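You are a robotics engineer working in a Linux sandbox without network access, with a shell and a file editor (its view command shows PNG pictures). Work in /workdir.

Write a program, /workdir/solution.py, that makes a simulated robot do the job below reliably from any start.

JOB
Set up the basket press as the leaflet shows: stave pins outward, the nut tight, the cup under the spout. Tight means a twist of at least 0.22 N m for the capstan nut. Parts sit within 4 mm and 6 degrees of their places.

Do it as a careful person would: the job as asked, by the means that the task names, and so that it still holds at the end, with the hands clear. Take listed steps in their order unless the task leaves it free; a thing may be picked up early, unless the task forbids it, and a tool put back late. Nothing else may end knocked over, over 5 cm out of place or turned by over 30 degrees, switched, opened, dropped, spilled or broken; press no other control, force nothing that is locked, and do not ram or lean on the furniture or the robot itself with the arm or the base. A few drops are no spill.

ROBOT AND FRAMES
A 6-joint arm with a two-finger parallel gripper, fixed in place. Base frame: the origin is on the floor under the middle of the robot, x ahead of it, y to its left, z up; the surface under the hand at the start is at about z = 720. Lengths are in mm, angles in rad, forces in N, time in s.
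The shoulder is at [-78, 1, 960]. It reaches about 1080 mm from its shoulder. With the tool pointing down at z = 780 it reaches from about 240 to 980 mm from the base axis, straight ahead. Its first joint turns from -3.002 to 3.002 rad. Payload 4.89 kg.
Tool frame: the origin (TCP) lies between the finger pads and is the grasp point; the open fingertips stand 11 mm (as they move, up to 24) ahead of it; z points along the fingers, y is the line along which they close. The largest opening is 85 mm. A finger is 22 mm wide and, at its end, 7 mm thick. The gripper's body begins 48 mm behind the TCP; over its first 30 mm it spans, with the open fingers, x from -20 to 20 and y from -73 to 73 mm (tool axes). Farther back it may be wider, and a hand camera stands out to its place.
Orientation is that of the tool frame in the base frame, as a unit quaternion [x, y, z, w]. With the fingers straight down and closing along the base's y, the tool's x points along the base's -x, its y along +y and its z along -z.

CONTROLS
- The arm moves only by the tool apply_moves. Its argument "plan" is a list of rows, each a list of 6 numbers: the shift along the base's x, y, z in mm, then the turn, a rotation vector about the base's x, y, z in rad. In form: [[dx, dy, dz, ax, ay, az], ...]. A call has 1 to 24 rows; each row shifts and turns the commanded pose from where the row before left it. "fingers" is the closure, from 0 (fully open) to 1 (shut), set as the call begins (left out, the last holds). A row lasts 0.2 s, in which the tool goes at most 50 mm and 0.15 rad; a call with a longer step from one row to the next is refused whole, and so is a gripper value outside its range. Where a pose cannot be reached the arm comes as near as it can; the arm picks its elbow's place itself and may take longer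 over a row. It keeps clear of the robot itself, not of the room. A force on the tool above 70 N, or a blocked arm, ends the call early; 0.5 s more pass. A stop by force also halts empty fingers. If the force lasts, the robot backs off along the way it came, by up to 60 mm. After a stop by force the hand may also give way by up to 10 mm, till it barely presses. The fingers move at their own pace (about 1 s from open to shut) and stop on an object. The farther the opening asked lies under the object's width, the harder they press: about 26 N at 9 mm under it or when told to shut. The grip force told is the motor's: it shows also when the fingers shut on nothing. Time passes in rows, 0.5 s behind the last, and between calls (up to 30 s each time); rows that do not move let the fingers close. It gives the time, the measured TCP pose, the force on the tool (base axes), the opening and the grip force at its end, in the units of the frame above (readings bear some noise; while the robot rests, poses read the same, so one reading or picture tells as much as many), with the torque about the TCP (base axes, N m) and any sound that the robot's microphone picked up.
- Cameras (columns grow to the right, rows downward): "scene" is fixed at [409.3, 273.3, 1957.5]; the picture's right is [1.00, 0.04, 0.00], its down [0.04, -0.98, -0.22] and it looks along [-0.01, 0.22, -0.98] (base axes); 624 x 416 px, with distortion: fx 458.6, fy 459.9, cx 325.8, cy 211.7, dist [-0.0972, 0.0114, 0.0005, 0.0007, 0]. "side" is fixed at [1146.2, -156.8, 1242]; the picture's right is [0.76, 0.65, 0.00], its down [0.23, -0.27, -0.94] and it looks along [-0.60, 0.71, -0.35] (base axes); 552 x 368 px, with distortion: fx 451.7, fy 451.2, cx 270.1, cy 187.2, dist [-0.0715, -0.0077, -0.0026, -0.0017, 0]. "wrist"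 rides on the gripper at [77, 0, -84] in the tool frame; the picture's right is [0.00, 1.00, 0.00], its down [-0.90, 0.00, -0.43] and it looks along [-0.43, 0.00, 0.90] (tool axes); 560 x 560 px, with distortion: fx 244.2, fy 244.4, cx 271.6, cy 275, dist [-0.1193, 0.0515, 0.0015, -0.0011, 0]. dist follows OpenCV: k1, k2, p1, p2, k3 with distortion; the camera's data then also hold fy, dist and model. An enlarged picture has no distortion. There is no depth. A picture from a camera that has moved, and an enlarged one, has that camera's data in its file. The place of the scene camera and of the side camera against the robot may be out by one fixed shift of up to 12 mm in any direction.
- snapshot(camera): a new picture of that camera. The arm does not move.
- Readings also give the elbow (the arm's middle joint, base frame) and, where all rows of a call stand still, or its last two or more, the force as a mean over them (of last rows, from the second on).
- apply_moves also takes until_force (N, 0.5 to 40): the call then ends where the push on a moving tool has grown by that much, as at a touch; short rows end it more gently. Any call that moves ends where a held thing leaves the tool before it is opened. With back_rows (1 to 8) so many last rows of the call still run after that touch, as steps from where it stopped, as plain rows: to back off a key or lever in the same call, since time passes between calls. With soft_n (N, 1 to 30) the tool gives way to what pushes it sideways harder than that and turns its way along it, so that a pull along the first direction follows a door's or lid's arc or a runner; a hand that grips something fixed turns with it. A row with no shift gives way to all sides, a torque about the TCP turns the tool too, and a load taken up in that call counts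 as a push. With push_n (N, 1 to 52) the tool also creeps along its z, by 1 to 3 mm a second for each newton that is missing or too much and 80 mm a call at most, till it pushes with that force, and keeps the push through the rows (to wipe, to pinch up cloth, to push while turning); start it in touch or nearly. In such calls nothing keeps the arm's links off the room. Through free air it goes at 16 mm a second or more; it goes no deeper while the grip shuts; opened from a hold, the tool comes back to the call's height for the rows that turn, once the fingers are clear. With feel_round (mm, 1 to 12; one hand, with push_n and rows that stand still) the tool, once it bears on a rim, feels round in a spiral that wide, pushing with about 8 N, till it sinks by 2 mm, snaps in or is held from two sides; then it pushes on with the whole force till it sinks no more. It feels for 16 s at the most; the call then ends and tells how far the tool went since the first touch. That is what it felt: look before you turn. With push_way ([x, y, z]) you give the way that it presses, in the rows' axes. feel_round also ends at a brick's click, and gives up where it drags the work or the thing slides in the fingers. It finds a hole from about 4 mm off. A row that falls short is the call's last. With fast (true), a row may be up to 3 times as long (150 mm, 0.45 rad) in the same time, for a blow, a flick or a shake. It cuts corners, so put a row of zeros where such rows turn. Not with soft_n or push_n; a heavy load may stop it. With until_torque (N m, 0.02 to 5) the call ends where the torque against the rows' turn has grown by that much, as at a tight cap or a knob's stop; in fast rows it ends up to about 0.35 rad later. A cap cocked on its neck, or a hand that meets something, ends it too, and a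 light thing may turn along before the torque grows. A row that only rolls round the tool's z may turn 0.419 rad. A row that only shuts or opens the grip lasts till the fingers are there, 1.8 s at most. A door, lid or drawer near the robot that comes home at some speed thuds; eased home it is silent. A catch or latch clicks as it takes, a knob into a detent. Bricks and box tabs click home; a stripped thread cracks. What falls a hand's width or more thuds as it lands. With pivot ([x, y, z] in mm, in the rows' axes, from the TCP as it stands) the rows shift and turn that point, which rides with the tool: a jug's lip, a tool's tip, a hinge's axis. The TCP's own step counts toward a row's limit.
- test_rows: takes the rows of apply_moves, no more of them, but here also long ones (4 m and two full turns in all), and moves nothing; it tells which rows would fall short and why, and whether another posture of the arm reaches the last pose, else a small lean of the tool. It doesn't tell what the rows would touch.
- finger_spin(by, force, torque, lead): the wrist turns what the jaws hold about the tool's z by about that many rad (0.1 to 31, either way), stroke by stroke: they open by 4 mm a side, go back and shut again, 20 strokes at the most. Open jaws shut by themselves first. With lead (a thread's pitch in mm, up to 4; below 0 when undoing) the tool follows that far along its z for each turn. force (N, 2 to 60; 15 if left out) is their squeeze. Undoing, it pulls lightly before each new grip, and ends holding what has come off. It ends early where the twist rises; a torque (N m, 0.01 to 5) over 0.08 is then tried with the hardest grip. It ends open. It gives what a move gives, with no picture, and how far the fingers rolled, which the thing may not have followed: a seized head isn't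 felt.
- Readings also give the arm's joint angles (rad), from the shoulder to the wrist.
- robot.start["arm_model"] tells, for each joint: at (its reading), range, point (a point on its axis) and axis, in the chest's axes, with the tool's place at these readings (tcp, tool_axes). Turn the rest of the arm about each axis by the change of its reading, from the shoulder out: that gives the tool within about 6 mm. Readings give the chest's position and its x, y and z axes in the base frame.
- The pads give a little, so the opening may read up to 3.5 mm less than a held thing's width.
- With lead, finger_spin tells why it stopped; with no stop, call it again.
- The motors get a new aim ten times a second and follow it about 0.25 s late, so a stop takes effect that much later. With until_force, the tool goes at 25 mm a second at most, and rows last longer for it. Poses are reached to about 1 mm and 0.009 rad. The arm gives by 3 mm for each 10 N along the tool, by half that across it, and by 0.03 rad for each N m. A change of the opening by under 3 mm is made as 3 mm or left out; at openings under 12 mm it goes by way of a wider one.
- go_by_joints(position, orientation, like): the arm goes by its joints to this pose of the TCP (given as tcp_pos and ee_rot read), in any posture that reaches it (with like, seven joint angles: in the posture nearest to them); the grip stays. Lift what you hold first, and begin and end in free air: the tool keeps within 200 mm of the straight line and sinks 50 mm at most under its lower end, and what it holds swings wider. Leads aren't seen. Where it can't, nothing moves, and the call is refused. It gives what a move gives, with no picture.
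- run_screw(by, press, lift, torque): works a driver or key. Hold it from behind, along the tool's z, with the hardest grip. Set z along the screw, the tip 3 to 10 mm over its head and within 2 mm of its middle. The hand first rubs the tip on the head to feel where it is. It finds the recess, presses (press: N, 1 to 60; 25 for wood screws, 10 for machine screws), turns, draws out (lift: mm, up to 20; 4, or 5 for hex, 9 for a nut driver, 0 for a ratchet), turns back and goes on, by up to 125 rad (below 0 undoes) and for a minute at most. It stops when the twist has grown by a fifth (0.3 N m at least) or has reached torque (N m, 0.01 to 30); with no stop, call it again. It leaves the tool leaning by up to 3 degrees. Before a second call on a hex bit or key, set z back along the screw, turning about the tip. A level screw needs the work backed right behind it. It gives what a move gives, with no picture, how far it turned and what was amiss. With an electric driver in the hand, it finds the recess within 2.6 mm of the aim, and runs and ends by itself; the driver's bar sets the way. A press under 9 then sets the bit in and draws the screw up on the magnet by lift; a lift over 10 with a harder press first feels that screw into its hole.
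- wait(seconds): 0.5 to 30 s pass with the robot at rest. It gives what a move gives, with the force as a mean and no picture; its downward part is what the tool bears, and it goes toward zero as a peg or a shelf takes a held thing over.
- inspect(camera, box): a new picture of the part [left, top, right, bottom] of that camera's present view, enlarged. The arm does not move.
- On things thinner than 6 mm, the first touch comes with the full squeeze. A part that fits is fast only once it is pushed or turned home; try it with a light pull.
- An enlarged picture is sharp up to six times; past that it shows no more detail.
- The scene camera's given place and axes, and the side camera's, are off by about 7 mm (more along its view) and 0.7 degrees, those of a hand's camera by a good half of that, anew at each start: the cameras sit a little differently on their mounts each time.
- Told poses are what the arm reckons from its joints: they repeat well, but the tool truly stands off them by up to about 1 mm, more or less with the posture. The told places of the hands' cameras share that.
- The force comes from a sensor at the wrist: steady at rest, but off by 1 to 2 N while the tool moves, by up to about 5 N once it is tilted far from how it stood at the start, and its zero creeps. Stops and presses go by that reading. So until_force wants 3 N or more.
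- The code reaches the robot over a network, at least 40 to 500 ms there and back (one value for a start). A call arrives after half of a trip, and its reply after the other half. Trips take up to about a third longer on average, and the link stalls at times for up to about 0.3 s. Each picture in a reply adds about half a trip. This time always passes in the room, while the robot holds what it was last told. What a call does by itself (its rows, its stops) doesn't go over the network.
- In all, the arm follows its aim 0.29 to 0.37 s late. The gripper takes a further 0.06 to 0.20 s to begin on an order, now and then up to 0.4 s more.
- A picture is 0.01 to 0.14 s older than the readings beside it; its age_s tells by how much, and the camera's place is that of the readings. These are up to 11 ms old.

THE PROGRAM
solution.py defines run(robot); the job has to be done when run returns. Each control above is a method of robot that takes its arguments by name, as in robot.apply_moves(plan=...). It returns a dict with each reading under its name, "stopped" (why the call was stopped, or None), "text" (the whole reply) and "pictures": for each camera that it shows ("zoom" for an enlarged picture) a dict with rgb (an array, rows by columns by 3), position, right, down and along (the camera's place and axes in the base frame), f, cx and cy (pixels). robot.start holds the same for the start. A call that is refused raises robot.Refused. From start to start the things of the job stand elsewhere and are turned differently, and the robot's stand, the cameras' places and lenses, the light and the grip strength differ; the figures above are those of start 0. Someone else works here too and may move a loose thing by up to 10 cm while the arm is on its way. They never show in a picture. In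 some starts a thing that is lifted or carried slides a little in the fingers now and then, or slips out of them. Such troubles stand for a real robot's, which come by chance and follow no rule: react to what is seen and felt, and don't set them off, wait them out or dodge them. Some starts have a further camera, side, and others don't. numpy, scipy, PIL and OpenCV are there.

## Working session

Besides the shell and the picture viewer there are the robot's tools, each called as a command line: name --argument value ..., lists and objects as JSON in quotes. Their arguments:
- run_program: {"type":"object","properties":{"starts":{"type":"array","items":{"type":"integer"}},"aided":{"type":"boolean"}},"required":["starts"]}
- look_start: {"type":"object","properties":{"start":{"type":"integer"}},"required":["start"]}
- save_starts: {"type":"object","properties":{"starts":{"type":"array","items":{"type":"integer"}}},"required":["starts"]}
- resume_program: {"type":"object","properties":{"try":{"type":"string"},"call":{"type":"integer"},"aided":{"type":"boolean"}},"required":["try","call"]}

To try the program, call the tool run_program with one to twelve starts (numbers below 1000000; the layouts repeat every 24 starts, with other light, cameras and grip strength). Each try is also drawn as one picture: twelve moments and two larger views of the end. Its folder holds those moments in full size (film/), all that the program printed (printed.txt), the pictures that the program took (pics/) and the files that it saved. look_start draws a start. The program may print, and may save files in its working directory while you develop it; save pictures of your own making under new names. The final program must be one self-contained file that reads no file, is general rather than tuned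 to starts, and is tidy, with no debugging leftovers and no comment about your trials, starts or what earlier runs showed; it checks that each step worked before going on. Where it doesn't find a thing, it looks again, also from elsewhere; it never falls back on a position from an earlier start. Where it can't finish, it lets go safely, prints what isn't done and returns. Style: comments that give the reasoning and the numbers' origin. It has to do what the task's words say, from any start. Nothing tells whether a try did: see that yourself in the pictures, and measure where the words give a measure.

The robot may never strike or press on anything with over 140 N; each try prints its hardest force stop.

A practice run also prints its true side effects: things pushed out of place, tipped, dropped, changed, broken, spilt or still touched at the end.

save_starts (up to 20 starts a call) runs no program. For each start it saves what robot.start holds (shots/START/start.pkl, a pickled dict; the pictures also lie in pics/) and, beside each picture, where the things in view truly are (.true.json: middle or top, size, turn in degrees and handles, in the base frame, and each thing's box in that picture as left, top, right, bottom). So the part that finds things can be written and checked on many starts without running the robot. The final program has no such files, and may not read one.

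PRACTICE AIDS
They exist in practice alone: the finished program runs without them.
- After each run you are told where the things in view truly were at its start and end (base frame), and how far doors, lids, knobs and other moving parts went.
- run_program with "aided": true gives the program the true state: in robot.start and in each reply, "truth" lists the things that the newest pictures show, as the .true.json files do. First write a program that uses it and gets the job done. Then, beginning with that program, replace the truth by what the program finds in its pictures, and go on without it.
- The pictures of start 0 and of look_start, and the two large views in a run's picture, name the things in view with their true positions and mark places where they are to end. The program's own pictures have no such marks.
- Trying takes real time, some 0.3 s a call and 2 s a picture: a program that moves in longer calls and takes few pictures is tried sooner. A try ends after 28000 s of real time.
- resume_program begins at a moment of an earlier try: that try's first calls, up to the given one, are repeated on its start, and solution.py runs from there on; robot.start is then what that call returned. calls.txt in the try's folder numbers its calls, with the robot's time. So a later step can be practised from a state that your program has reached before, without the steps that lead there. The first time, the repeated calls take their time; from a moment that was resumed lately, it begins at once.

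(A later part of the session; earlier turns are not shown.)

```bash
cd /workdir; ls -la dev dev/src; wc -l dev/src/*
```

```text
dev:
total 364
drwxr-xr-x 5 agent agent   4096 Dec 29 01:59 .
drwxr-xr-x 7 agent agent   4096 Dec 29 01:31 ..
-rw-r--r-- 1 agent agent    721 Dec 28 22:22 build.py
-rw-r--r-- 1 agent agent 104136 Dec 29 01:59 core.py
-rw-r--r-- 1 agent agent    892 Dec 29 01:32 dd.py
drwxr-xr-x 2 agent agent   4096 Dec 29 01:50 drops
-rw-r--r-- 1 agent agent   1073 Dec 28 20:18 e1.py
-rw-r--r-- 1 agent agent   1403 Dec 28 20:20 e2.py
-rw-r--r-- 1 agent agent   1993 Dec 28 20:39 e3.py
-rw-r--r-- 1 agent agent   2110 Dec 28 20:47 e4.py
-rw-r--r-- 1 agent agent   1434 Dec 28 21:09 e5.py
-rw-r--r-- 1 agent agent   4595 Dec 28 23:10 e6.py
-rw-r--r-- 1 agent agent   2006 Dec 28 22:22 e7.py
-rw-r--r-- 1 agent agent    261 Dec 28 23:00 e8.py
-rw-r--r-- 1 agent agent   1612 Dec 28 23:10 e9.py
-rw-r--r-- 1 agent agent  42880 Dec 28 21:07 gt.pkl
-rw-r--r-- 1 agent agent   1795 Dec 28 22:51 hd.py
-rw-r--r-- 1 agent agent   1016 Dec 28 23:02 hooks.py
-rw-r--r-- 1 agent agent   3619 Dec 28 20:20 lib0.py
-rw-r--r-- 1 agent agent   2001 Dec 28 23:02 lint.py
-rw-r--r-- 1 agent agent    452 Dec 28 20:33 m1.pkl
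-rw-r--r-- 1 agent agent   1433 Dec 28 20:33 m1.py
-rw-r--r-- 1 agent agent    521 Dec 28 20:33 m2.py
-rw-r--r-- 1 agent agent   1131 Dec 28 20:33 m3.pkl
-rw-r--r-- 1 agent agent   1792 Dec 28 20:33 m3.py
-rw-r--r-- 1 agent agent   3313 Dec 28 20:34 m4.py
-rw-r--r-- 1 agent agent    400 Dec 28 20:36 m5.py
-rw-r--r-- 1 agent agent   1410 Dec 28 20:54 m6.py
-rw-r--r-- 1 agent agent   1328 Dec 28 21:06 m7.py
-rw-r--r-- 1 agent agent   1512 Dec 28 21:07 m8.py
drwxr-xr-x 2 agent agent   4096 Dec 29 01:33 src
drwxr-xr-x 2 agent agent   4096 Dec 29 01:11 src_011
-rw-r--r-- 1 agent agent   1678 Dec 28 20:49 sv.py
-rw-r--r-- 1 agent agent   1209 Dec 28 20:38 t1.py
-rw-r--r-- 1 agent agent    819 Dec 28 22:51 t10.py
-rw-r--r-- 1 agent agent   2206 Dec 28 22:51 t11.py
-rw-r--r-- 1 agent agent    962 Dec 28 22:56 t12.py
-rw-r--r-- 1 agent agent    977 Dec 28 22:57 t13.py
-rw-r--r-- 1 agent agent    245 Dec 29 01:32 t14.py
-rw-r--r-- 1 agent agent    800 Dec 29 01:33 t15.py
-rw-r--r-- 1 agent agent   1762 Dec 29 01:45 t16.py
-rw-r--r-- 1 agent agent   1079 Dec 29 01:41 t17.py
-rw-r--r-- 1 agent agent   1080 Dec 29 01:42 t18.py
-rw-r--r-- 1 agent agent    840 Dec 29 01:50 t19.py
-rw-r--r-- 1 agent agent    850 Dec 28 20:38 t2.py
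-rw-r--r-- 1 agent agent   1070 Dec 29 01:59 t20.py
-rw-r--r-- 1 agent agent    428 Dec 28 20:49 t3.py
-rw-r--r-- 1 agent agent   3516 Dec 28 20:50 t4.py
-rw-r--r-- 1 agent agent   1987 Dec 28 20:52 t5.py
-rw-r--r-- 1 agent agent    152 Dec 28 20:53 t6.py
-rw-r--r-- 1 agent agent   1197 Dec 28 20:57 t7.py
-rw-r--r-- 1 agent agent   2340 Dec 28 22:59 t8.py
-rw-r--r-- 1 agent agent   1698 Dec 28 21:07 t9.py
-rw-r--r-- 1 agent agent   7516 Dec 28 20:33 vis0.py

dev/src:
total 124
drwxr-xr-x 2 agent agent  4096 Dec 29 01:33 .
drwxr-xr-x 5 agent agent  4096 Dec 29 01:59 ..
-rw-r--r-- 1 agent agent  1096 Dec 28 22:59 00_head.py
-rw-r--r-- 1 agent agent  6909 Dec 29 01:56 10_geom.py
-rw-r--r-- 1 agent agent  7576 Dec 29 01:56 20_models.py
-rw-r--r-- 1 agent agent  6914 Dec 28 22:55 30_arm.py
-rw-r--r-- 1 agent agent 14394 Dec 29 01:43 40_vision.py
-rw-r--r-- 1 agent agent 11285 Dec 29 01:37 45_find.py
-rw-r--r-- 1 agent agent 10775 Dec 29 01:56 47_hunt.py
-rw-r--r-- 1 agent agent 21275 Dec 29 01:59 50_plan.py
-rw-r--r-- 1 agent agent 23912 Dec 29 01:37 60_job.py
    35 dev/src/00_head.py
   165 dev/src/10_geom.py
   130 dev/src/20_models.py
   147 dev/src/30_arm.py
   287 dev/src/40_vision.py
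   197 dev/src/45_find.py
   165 dev/src/47_hunt.py
   401 dev/src/50_plan.py
   451 dev/src/60_job.py
  1978 total
```

```bash
cd /workdir/dev/src; cat 00_head.py 10_geom.py 20_models.py 30_arm.py
```

```text
"""Set up the basket press as the leaflet shows.

Order of work: pulp bags, staves, hoop, half plates, blocks, pressure disc, capstan nut, cup.

Every part is a known rigid shape, so it is found by laying the edges of its model on the wrist
camera's pictures. The press doubles as the target that calibrates that camera. Each part is
looked at before it is taken, in the hand, and once it is in place; a step that failed is redone.

Lengths are in mm, angles in rad, forces in N. A pose is a 4 x 4 matrix. The press frame has its
origin on the table under the spindle, x towards the spout and z up.
"""
import functools
import itertools

import cv2
import numpy as np
from scipy import ndimage, sparse
from scipy.sparse.csgraph import dijkstra
from scipy.spatial import ConvexHull, KDTree
from scipy.spatial.transform import Rotation

TABLE = 720.0  # height of the table top, from the task
X, Y, Z = np.eye(3)
UP = Z
DEG = np.pi / 180


class Trouble(Exception):
    """A step went wrong; it can be redone after another look."""


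class GiveUp(Exception):
    """The job can't be finished."""


# ---------------------------------------------------------------------------------- geometry

def turn(vector):
    return Rotation.from_rotvec(vector).as_matrix()


def turn_between(start, end):
    """Rotation vector, in the outer frame, that takes one pose's axes to another's."""
    return Rotation.from_matrix(end[:3, :3] @ start[:3, :3].T).as_rotvec()


def pose(place=(0, 0, 0), axes=np.eye(3)):
    result = np.zeros(np.broadcast_shapes(np.shape(place)[:-1], np.shape(axes)[:-2]) + (4, 4))
    result[..., :3, :3], result[..., :3, 3], result[..., 3, 3] = axes, place, 1
    return result


def level(x=0.0, y=0.0, z=0.0, yaw=0.0):
    return pose((x, y, z), turn(UP * yaw))


def shifted(frame, by):
    return pose(frame[..., :3, 3] + by, frame[..., :3, :3])


def inverse(frame):
    return pose(-frame[:3, :3].T @ frame[:3, 3], frame[:3, :3].T)


def carry(frame, points):
    """Points given in a frame, or in each of a list of frames, expressed outside it."""
    place = frame[:3, 3] if frame.ndim == 2 else frame[:, None, :3, 3]
    return np.asarray(points, float) @ frame[..., :3, :3].swapaxes(-1, -2) + place


def yaw_of(frame):
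    return np.arctan2(frame[1, 0], frame[0, 0])


def tilt_of(frame):
    """Angle between a part's z and straight up."""
    return np.arccos(np.clip(frame[..., 2, 2], -1, 1))


def lean_of(tcp):
    """Angle between the fingers and straight down."""
    return np.pi - tilt_of(tcp)


def wrap(angle, period=2 * np.pi):
    return (angle + period / 2) % period - period / 2


def length(vectors):
    return np.linalg.norm(vectors, axis=-1)


def unit(vectors):
    return vectors / (length(vectors)[..., None] + 1e-12)


def facing_down(way):
    """The least turn that points a way straight down."""
    return Rotation.align_vectors([-UP], [way])[0].as_matrix()


def thinned(points, spacing):
    """One of the points for each cube of that size."""
    return points[np.unique(np.floor(points / spacing), axis=0, return_index=True)[1]]


def lathe(profile, sides=32, frame=None, tube=False):
    """A solid turned about z from (radius, z) pairs; a tube's profile closes on itself."""
    angles = np.arange(sides) * 2 * np.pi / sides
    rings = np.array([np.c_[r * np.cos(angles), r * np.sin(angles), np.full(sides, z)] for r, z in profile])
    return (rings if frame is None else carry(frame, rings)), tube


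def box(x0, x1, y0, y1, z0, z1, frame=None):
    rings = np.array([[(x0, y0, z), (x1, y0, z), (x1, y1, z), (x0, y1, z)] for z in (z0, z1)], float)
    return (rings if frame is None else carry(frame, rings)), False


def half_round(profile, chord):
    """A turned solid, cut off flat at y = chord."""
    rings = []
    for r, z in profile:
        angles = np.linspace(np.arcsin(chord / r), np.pi - np.arcsin(chord / r), 13)
        rings.append(np.c_[r * np.cos(angles), r * np.sin(angles), np.full(13, z)])
    return np.array(rings), False


class Shape:
    """Surface made of solids (stacks of rings): triangles, points on its edges and on its faces."""

    def __init__(self, solids, spacing=3.0, middle=None):
        self.solids, triangles, edges = solids, [], []
        for rings, tube in solids:
            count, sides, _ = rings.shape
            corners = rings.reshape(-1, 3)
            faces = [[k * sides + i, k * sides + (i + 1) % sides,
                      (k + 1) % count * sides + (i + 1) % sides, (k + 1) % count * sides + i]
                     for k in range(count if tube else count - 1) for i in range(sides)]
            if not tube:
                faces += [list(range(sides))[::-1], list(range((count - 1) * sides, count * sides))]
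            normals = {}
            for face in faces:
                outline = corners[face]
                normal = unit(np.cross(outline, np.roll(outline, -1, 0)).sum(0))
                triangles += [outline[[0, i, i + 1]] for i in range(1, len(face) - 1)]
                for ends in zip(face, face[1:] + face[:1]):
                    normals.setdefault(tuple(sorted(ends)), []).append(normal)
            edges += [(corners[a], corners[b], *pair) for (a, b), pair in normals.items()]
        self.triangles = np.array(triangles)
        corners = self.triangles.reshape(-1, 3)
        self.middle = (corners.min(0) + corners.max(0)) / 2 if middle is None else np.array(middle, float)
        self.radius = length(corners - self.middle).max()
        self.hull = corners[ConvexHull(corners).vertices]
        self._sample_edges(np.array(edges), spacing)
        self._sample_faces()

    def fine(self):
        """The same shape with its edge points closer together, for close-ups."""
        return Shape(self.solids, 1.0, self.middle)

    def _sample_edges(self, edges, spacing):
        spans = edges[:, 1] - edges[:, 0]
        counts = np.maximum(1, np.round(length(spans) / spacing)).astype(int)
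        which = np.repeat(np.arange(len(edges)), counts)
        along = np.concatenate([(np.arange(n) + 0.5) / n for n in counts])
        self.edge = edges[which, 0] + spans[which] * along[:, None]
        self.tangent = unit(spans[which])
        self.beside = edges[which, 2:]  # normals of the two faces that meet there
        self.crease = (self.beside[:, 0] * self.beside[:, 1]).sum(1) < 0.8  # bent by over 37 degrees

    def _sample_faces(self):
        a, b, c = self.triangles.transpose(1, 0, 2)
        normals = np.cross(b - a, c - a)
        area = np.cumsum(length(normals) / 2)
        which = np.searchsorted(area, np.arange(8.0, area[-1], 16.0))  # a point for each 4 x 4 mm
        # Steps by the plastic number's inverse powers spread points evenly over a square.
        mix = np.outer(np.arange(len(which)), [0.7549, 0.5698]) % 1
        mix = np.where(mix.sum(1, keepdims=True) > 1, 1 - mix, mix)
        self.face = a[which] + mix[:, :1] * (b - a)[which] + mix[:, 1:] * (c - a)[which]
        self.normal = unit(normals[which])
        self.cloud = np.r_[self.face, self.edge[self.crease]]
        self.arms = np.sqrt(self.face.var(0).sum() - self.face.var(0))  # how far out its points lie from each axis


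def hidden(points, eye, triangles):
    """Which points a triangle hides from the eye (the Moeller-Trumbore test, all against all)."""
    if not len(triangles) or not len(points):
        return np.zeros(len(points), bool)
    rays = (points - eye).astype(np.float32)
    first, second = triangles[:, 1] - triangles[:, 0], triangles[:, 2] - triangles[:, 0]
    offset = eye - triangles[:, 0]
    facing = (np.cross(first, second) * offset).sum(1) > 0
    first, second, offset = (v[facing].astype(np.float32) for v in (first, second, offset))
    across = np.cross(offset, first)
    scale = rays @ np.cross(second, first).T
    u, v = rays @ np.cross(second, offset).T, rays @ across.T
    return ((u >= 0) & (v >= 0) & (u + v <= scale) & ((second * across).sum(1) < 0.999 * scale)).any(1)


# ------------------------------------------------------------------------------------ shapes
# All sizes were measured by fitting these models to enlarged pictures of the real things.
# Heights count from the table, or from a part's underside.

BOARD_TOP = 12.0
TRAY_FLOOR = 72.0  # the staves stand on it
STEEL_FLOOR = 90.0  # the bags lie on it; the pockets' walls end at the same height
SPINDLE_TOP = 235.0
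RING_X = 132.7  # middle of the brass ring that marks the cup's place
POCKETS = (18 + 36 * np.arange(10)) * DEG
POCKET_RADIUS = 67.1  # midway between the steel floor's edge (61.6) and a pocket's back (72.8)

ALONG_X = pose(axes=turn([0, np.pi / 2, 0]))
ALONG_Y = pose(axes=turn([-np.pi / 2, 0, 0]))

PRESS = Shape([
    box(-105, 179.5, -99.7, 99.7, 0, BOARD_TOP),
    lathe([(27.6, BOARD_TOP), (30.5, BOARD_TOP), (30.5, 13.1), (27.6, 13.1)], 32, level(RING_X), tube=True),
    lathe([(30, 60), (92.5, 69), (97.2, 88.6), (96.2, 88.6), (91.2, 72.4), (30, 72.4)], 48, tube=True),
    lathe([(61.5, 73), (61.5, 89.6), (60.7, 90.4)], 48),
    box(-53, 53, -5.3, 5.3, 89, 98),
    lathe([(6, 98), (6, SPINDLE_TOP - 5.2), (4.1, SPINDLE_TOP)], 16),
    box(92, 120.2, -15.5, 15.5, 69, 73),
    box(94, 120.2, 13.5, 15.5, 73, 84.3),
    box(94, 120.2, -15.5, -13.5, 73, 84.3),
    *[box(72.8, 76.4, -19.3, 19.3, 72.4, 90.3, level(yaw=a)) for a in POCKETS]], 5.0, (0, 0, STEEL_FLOOR))

STAVE = [(np.array([[(-16.8, -5, z), (16.8, -5, z), (16.8, y, z), (-16.8, y, z)]
                    for y, z in ((5, 0), (5, 92.7), (2, 98))], float), False),  # tapered at the top
         lathe([(3.5, 5), (3.5, 12)], 10, level(z=68.7) @ ALONG_Y)]
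HOOP = [lathe([(78.3, 0), (78.3, 17.5), (75.8, 17.5), (75.8, 0)], 48, tube=True),
        box(78.3, 101.5, -6.2, 6.2, 0, 18.2), box(-101.5, -78.3, -6.2, 6.2, 0, 18.2)]
NUT_ARM = [(4.9, 16), (4.9, 42), (7.9, 45), (7.9, 53), (5.4, 56)]

SHAPES = {
    # Bag and half plate have their origin on the spindle's axis, as they lie in the press.
    "bag": Shape([half_round([(54, 0), (57.5, 7), (57.5, 39), (56.5, 46.8)], 9.3)]),
    # The pin is on the stave's +y side.
    "stave": Shape(STAVE, middle=(0, 0, 49)),
    "hoop": Shape(HOOP, 4.0),
    "plate": Shape([half_round([(58.4, 0), (58.4, 12.1)], 8.3), box(-39.7, 39.7, 20.4, 35.9, 12.1, 28.1)]),
    "block": Shape([box(-44.9, 44.9, -12.9, 12.9, 0, 30.2)]),
    "disc": Shape([lathe([(30, 0), (30, 7), (15.5, 9), (15.5, 18.5), (14, 20), (6.9, 20), (6.9, 0)], tube=True)]),
    "nut": Shape([lathe([(16, 0), (16, 25), (14, 27), (6.3, 27), (6.3, 0)], tube=True),
                  *[lathe(NUT_ARM, 16, level(z=17, yaw=a) @ ALONG_X) for a in (0, np.pi)]], 2.5),
    "cup": Shape([lathe([(24, 0), (27.7, 41.8), (24.5, 41.8), (21, 4), (1, 4), (1, 0)], tube=True)]),
    # These two are only kept clear of. The leaflet leans back by 27 degrees.
    "rack": Shape([box(-98, 98, -30.7, 30.7, 0, 18.5)], 5.0),
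    "leaflet": Shape([box(-212, 212, 0, 1, 0, 300, pose(axes=turn([-27 * DEG, 0, 0])))], 8.0),
}
PIN, STAVE_BODY, LUGS = Shape(STAVE[1:], 1.5), Shape(STAVE[:1]), Shape(HOOP[1:], 2.0)
COUNTS = {"leaflet": 1, "rack": 2, "hoop": 1, "plate": 2, "bag": 2, "block": 2, "disc": 1, "cup": 1, "nut": 1, "stave": 10}

ROUND = [turn(UP * a)[:, 0] for a in np.arange(0, 180, 15) * DEG]
# The ways, in a part's frame, that point down when it rests on the table other than upright.
RESTS = {"bag": [-Y], "stave": [-Y, X, -X, (0, 1, -0.102)], "hoop": [], "plate": [-Y, Z], "block": [Y, -Y],
         "disc": [Z], "nut": [Y, -Y, Z], "cup": [Z, *(side * way - 0.088 * Z for way in ROUND[::2] for side in (-1, 1))]}

# Colours as log(R / B) and log(R B / G G), less the table's own, which cancels the camera's cast:
# the middle of each kind's range in these two measures, then half the range's width.
# The hoop has no colour of its own: it mirrors what is round it.
TINTS = {"stave": (1.12, -0.07, 0.30, 0.15), "bag": (0.53, -0.06, 0.14, 0.08), "plate": (0.73, -0.06, 0.20, 0.09),
         "block": (0.69, 0.14, 0.28, 0.08), "rack": (0.79, 0.14, 0.25, 0.08),
         "disc": (0.24, 0.08, 0.14, 0.10), "cup": (0.36, 0.0, 0.15, 0.08), "nut": (1.15, -0.32, 0.55, 0.22),
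         "leaflet": (0.36, 0.03, 0.15, 0.10), "pin": (1.1, -0.5, 0.7, 0.3), "table": (0.0, 0.0, 0.10, 0.08)}

# The bench that the press is screwed to, in the press frame: least and greatest x, then y.
# Walls rise behind it and at its -x end, and the corner at the other end is kept for a jug.
BENCH = (-700.0, 700.0, -235.0, 480.0)
JUG_CORNER = (510.0, 330.0, 260.0)  # x and y beyond which, and z under which, the hand doesn't go


# -------------------------------------------------------------------------------------- hand

CAMERA = pose((77, 0, -84), np.array([[0, 1, 0], [-0.9028, 0, -0.4299], [-0.4299, 0, 0.9028]]).T)
FULL_GAP = 85.0


def tip_reach(gap):
    """How far the fingertips stand ahead of the TCP: they swing on links 57 mm long."""
    return 10.5 + 57.15 * (np.sqrt(1 - (gap / 114.3 - 0.086) ** 2) - 0.752)


class Hand:
    """The gripper at one opening, as convex pieces in the tool frame (measured from side views)."""

    def __init__(self, gap):
        half, tip = gap / 2, tip_reach(gap)
        elbow = np.array([63.5 + 8 * gap / FULL_GAP, -62 - 32 * gap / FULL_GAP])
        outlines = [  # half width in x, and outline in (y, z), of one finger's pieces
            (11, [(half, tip), (half + 7, tip), (half + 7, tip - 38), (half, tip - 38)]),
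            (8.5, [(half + 7, tip - 6), (half + 13.5, tip - 6), (half + 13.5, tip - 38), (half + 7, tip - 38)]),
            (14, [(half + 8, tip - 37), (half + 29, tip - 41), (half + 33, tip - 47), elbow, elbow - (4, 11), (30, -92)]),
            (19.5, [(half, tip - 39), (half + 14, tip - 39), (22, -85), (5, -80)])]
        pieces = [np.array([(x, side * y, z) for y, z in outline for x in (-width, width)])
                  for side in (-1, 1) for width, outline in outlines]
        pieces += [solid[0].reshape(-1, 3) for solid in (
            (np.array([[(x, s * y, z) for x in (-20, 20) for s in (-1, 1)] for y, z in ((22, -48), (42, -75), (42, -92))]),),
            lathe([(41, -92), (41, -180)], 8), lathe([(50, -180), (50, -290)], 8),
            box(-55, -30, -18, 18, -119, -79),  # connector
            box(-15, 15, -15, 15, -29, -2, CAMERA), box(35, 72, -6, 6, -128, -103))]  # camera and its bracket
        self.corners = np.concatenate(pieces)
        self.hull = self.corners[ConvexHull(self.corners).vertices]
        self.planes, triangles = [], []
        for piece in pieces:
            hull = ConvexHull(piece)
            self.planes.append(np.unique(hull.equations.round(4), axis=0))
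            for face, plane in zip(piece[hull.simplices], hull.equations):
                outward = np.cross(face[1] - face[0], face[2] - face[0]) @ plane[:3] > 0
                triangles.append(face if outward else face[::-1])
        self.triangles = np.array(triangles)

    def skin(self):
        """Points about 10 mm apart on the hand's surface."""
        mix = np.array([(a, b, 12 - a - b) for a in range(13) for b in range(13 - a)]) / 12
        return np.r_[self.corners, thinned((mix @ self.triangles).reshape(-1, 3), 12.0)]

    def distance(self, points):
        """Least distance of points (tool frame) from the hand, never too great; below 0 inside it."""
        if not len(points):
            return np.inf
        return min((points @ planes[:, :3].T + planes[:, 3]).max(1).min() for planes in self.planes)


@functools.lru_cache(maxsize=None)
def hand_at(gap):
    return Hand(gap)


# --------------------------------------------------------------------------------------- arm
# Link lengths and joint ranges are those of robot.start["arm_model"], less a margin.
# The functions of a pose also take a list of poses.

SHOULDER = np.array([60.0, 0.0, 960.0])  # where the first axis meets the second
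UPPER_ARM, FOREARM, SIDE_OFFSET, WRIST_LINK, TOOL_LENGTH = 425.0, 392.0, 134.0, 100.0, 242.0
LINK_RADIUS = 46.0  # of the forearm's end and of the wrist's housings, from the scene picture
ROLL_LIMIT = 2.97
DOWN = np.diag([-1.0, 1.0, -1.0])  # tool axes with the fingers straight down
STILL = [0.0] * 6


def tool_axes(yaw, tilt=0.0):
    """Fingers down, the camera looking towards yaw; tilt swings the fingertips that way too."""
    return turn(np.multiply.outer(yaw, UP)) @ turn([0, -tilt, 0]) @ DOWN


def wrist_of(tcp):
    """The wrist's middle, from the shoulder; the elbow's axis; the way of the wrist's middle link."""
    wrist = tcp[..., :3, 3] - TOOL_LENGTH * tcp[..., :3, 2] - SHOULDER
    base = np.arctan2(wrist[..., 1], wrist[..., 0]) - np.arcsin(np.minimum(1, SIDE_OFFSET / length(wrist[..., :2])))
    side = np.stack([-np.sin(base), np.cos(base), 0 * base], -1)
    return wrist, side, unit(np.cross(tcp[..., :3, 2], side))


def joints(tcp):
    """First joint, elbow bend and tool roll at a pose. The bend is 0 beyond reach."""
    wrist, side, link = wrist_of(tcp)
    span = length(wrist - SIDE_OFFSET * side - WRIST_LINK * link)
    bend = np.arccos(np.clip((span ** 2 - UPPER_ARM ** 2 - FOREARM ** 2) / (2 * UPPER_ARM * FOREARM), -1, 1))
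    # A nearly straight elbow moves badly, and so does a wrist close to the first axis.
    sound = (bend > 0.22) & (bend < 2.80) & (length(wrist[..., :2]) > SIDE_OFFSET + 90)
    roll = np.arctan2((link * tcp[..., :3, 1]).sum(-1), -(link * tcp[..., :3, 0]).sum(-1))
    return np.arctan2(-side[..., 0], side[..., 1]), bend * sound, roll


def links(tcp):
    """Points along the middles of the wrist's housings and of the forearm."""
    wrist, side, link = wrist_of(tcp)
    knee = wrist - WRIST_LINK * link
    end = knee - SIDE_OFFSET * side
    span = length(end)[..., None]
    cosine = np.clip((UPPER_ARM ** 2 + span ** 2 - FOREARM ** 2) / (2 * UPPER_ARM * span), -1, 1)
    elbow = UPPER_ARM / span * (cosine * end + np.sqrt(1 - cosine ** 2) * np.cross(end, side))
    return SHOULDER + np.stack([*(knee + along * link for along in (-25, 10, 50)),
                                *(end + along * side for along in (-25, 5, 35, 65, 100)),
                                *(end + share * (elbow - end) for share in np.arange(0.1, 0.75, 0.1))], -2)


def reachable(tcp):
    base, bend, roll = joints(tcp)
    return (bend > 0) & (np.abs(roll) < ROLL_LIMIT) & (np.abs(base) < 2.8)


def bearing(point):
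    return np.arctan2(point[..., 1] - SHOULDER[1], point[..., 0] - SHOULDER[0])


def within_reach(tcp):
    """The pose itself, or the nearest one in or out along its bearing that the arm reaches."""
    outward = turn(UP * bearing(tcp[:3, 3]))[:, 0]
    sign = -1 if length(tcp[:2, 3] - SHOULDER[:2]) > 550 else 1
    candidates = shifted(tcp, np.outer(sign * np.arange(0, 500, 5), outward))
    return candidates[np.argmax(joints(candidates)[1] > 0)]


def attitude(tcp, place):
    """The tool's lean (a rotation vector) and spin, both taken against the bearing of a place near
    it. Blending these four numbers swings the tool round the base without winding up the wrist."""
    axes = turn(-UP * bearing(place)) @ tcp[:3, :3]
    lean = unit(np.cross(-UP, axes[:, 2])) * lean_of(tcp)
    base, _, roll = joints(tcp)
    near = wrap(base - bearing(place)) - roll
    return np.r_[lean, near + wrap(yaw_of(turn(-lean) @ axes @ DOWN) - near)]


def axes_at(places, attitudes):
    return turn(np.outer(bearing(places), UP)) @ turn(attitudes[:, :3]) @ tool_axes(attitudes[:, 3])


def line(start, end, step=45.0, swing=0.14):
    """Poses along the straight way, each within a row's limits (50 mm, 0.15 rad) of the last."""
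    shift, rotation = end[:3, 3] - start[:3, 3], turn_between(start, end)
    count = max(1, int(np.ceil(max(length(shift) / step, length(rotation) / swing))))
    shares = np.arange(1, count + 1)[:, None] / count
    return list(pose(start[:3, 3] + shift * shares, turn(rotation * shares) @ start[:3, :3]))


def paced(poses, step=45.0, swing=0.135):
    """Of poses that lie close together, as few as keep each row within a step and a swing."""
    kept = [poses[0]]
    for now, following in zip(poses[1:], poses[2:]):
        if length(following[:3, 3] - kept[-1][:3, 3]) > step or length(turn_between(kept[-1], following)) > swing:
            kept += line(kept[-1], now, step, swing)
    return kept[1:] + line(kept[-1], poses[-1], step, swing)


def arc(start, end, height):
    """Poses up to a height, round the base, and down to the end."""
    first, last = (np.r_[bearing(p[:3, 3]), length(p[:2, 3] - SHOULDER[:2]), max(p[2, 3], height), attitude(p, p[:3, 3])]
                   for p in (start, end))
    way = np.linspace(first, last, 120)
    places = np.c_[SHOULDER[:2] + way[:, 1:2] * np.c_[np.cos(way[:, 0]), np.sin(way[:, 0])], way[:, 2]]
    way = [within_reach(p) for p in pose(places, axes_at(places, way[:, 3:]))]
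    return line(start, way[0]) + paced(way) + line(way[-1], end)


class Arm:
    """Sends paths to the robot and keeps its latest readings."""

    def __init__(self, robot):
        self.robot = robot
        self.note(robot.start)

    def note(self, reply):
        self.reply = reply
        self.tcp = pose(reply["tcp_pos"], Rotation.from_quat(reply["ee_rot"]).as_matrix())
        self.gap = reply["finger_gap"]
        self.force = np.array(reply.get("mean force", reply["force"]), float)
        self.torque = np.array(reply["torque"], float)
        return reply

    def rows(self, plan, gap=None, **options):
        """One call of apply_moves; returns why the arm stopped early, or None."""
        if gap is not None:
            options["fingers"] = float(np.clip(1 - gap / FULL_GAP, 0, 1))
        return self.note(self.robot.apply_moves(plan=np.asarray(plan, float).tolist(), **options))["stopped"]

    def grasp(self, gap):
        self.rows([STILL] * 3, gap)

    def follow(self, poses, gap=None, **options):
        """Go through the poses; returns why the arm stopped early, or None."""
        poses = list(poses)
        while poses:
            poses = line(self.tcp, poses[0], 49.5, 0.149) + poses[1:]
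            batch, poses = poses[:24], poses[24:]
            plan = [np.r_[b[:3, 3] - a[:3, 3], turn_between(a, b)] for a, b in zip([self.tcp] + batch, batch)]
            stopped, gap = self.rows(plan, gap, **options), None
            if stopped:
                return stopped
        return None

    def move(self, goal, step=45.0, gap=None, **options):
        return self.follow(line(self.tcp, goal, step), gap, **options)
```

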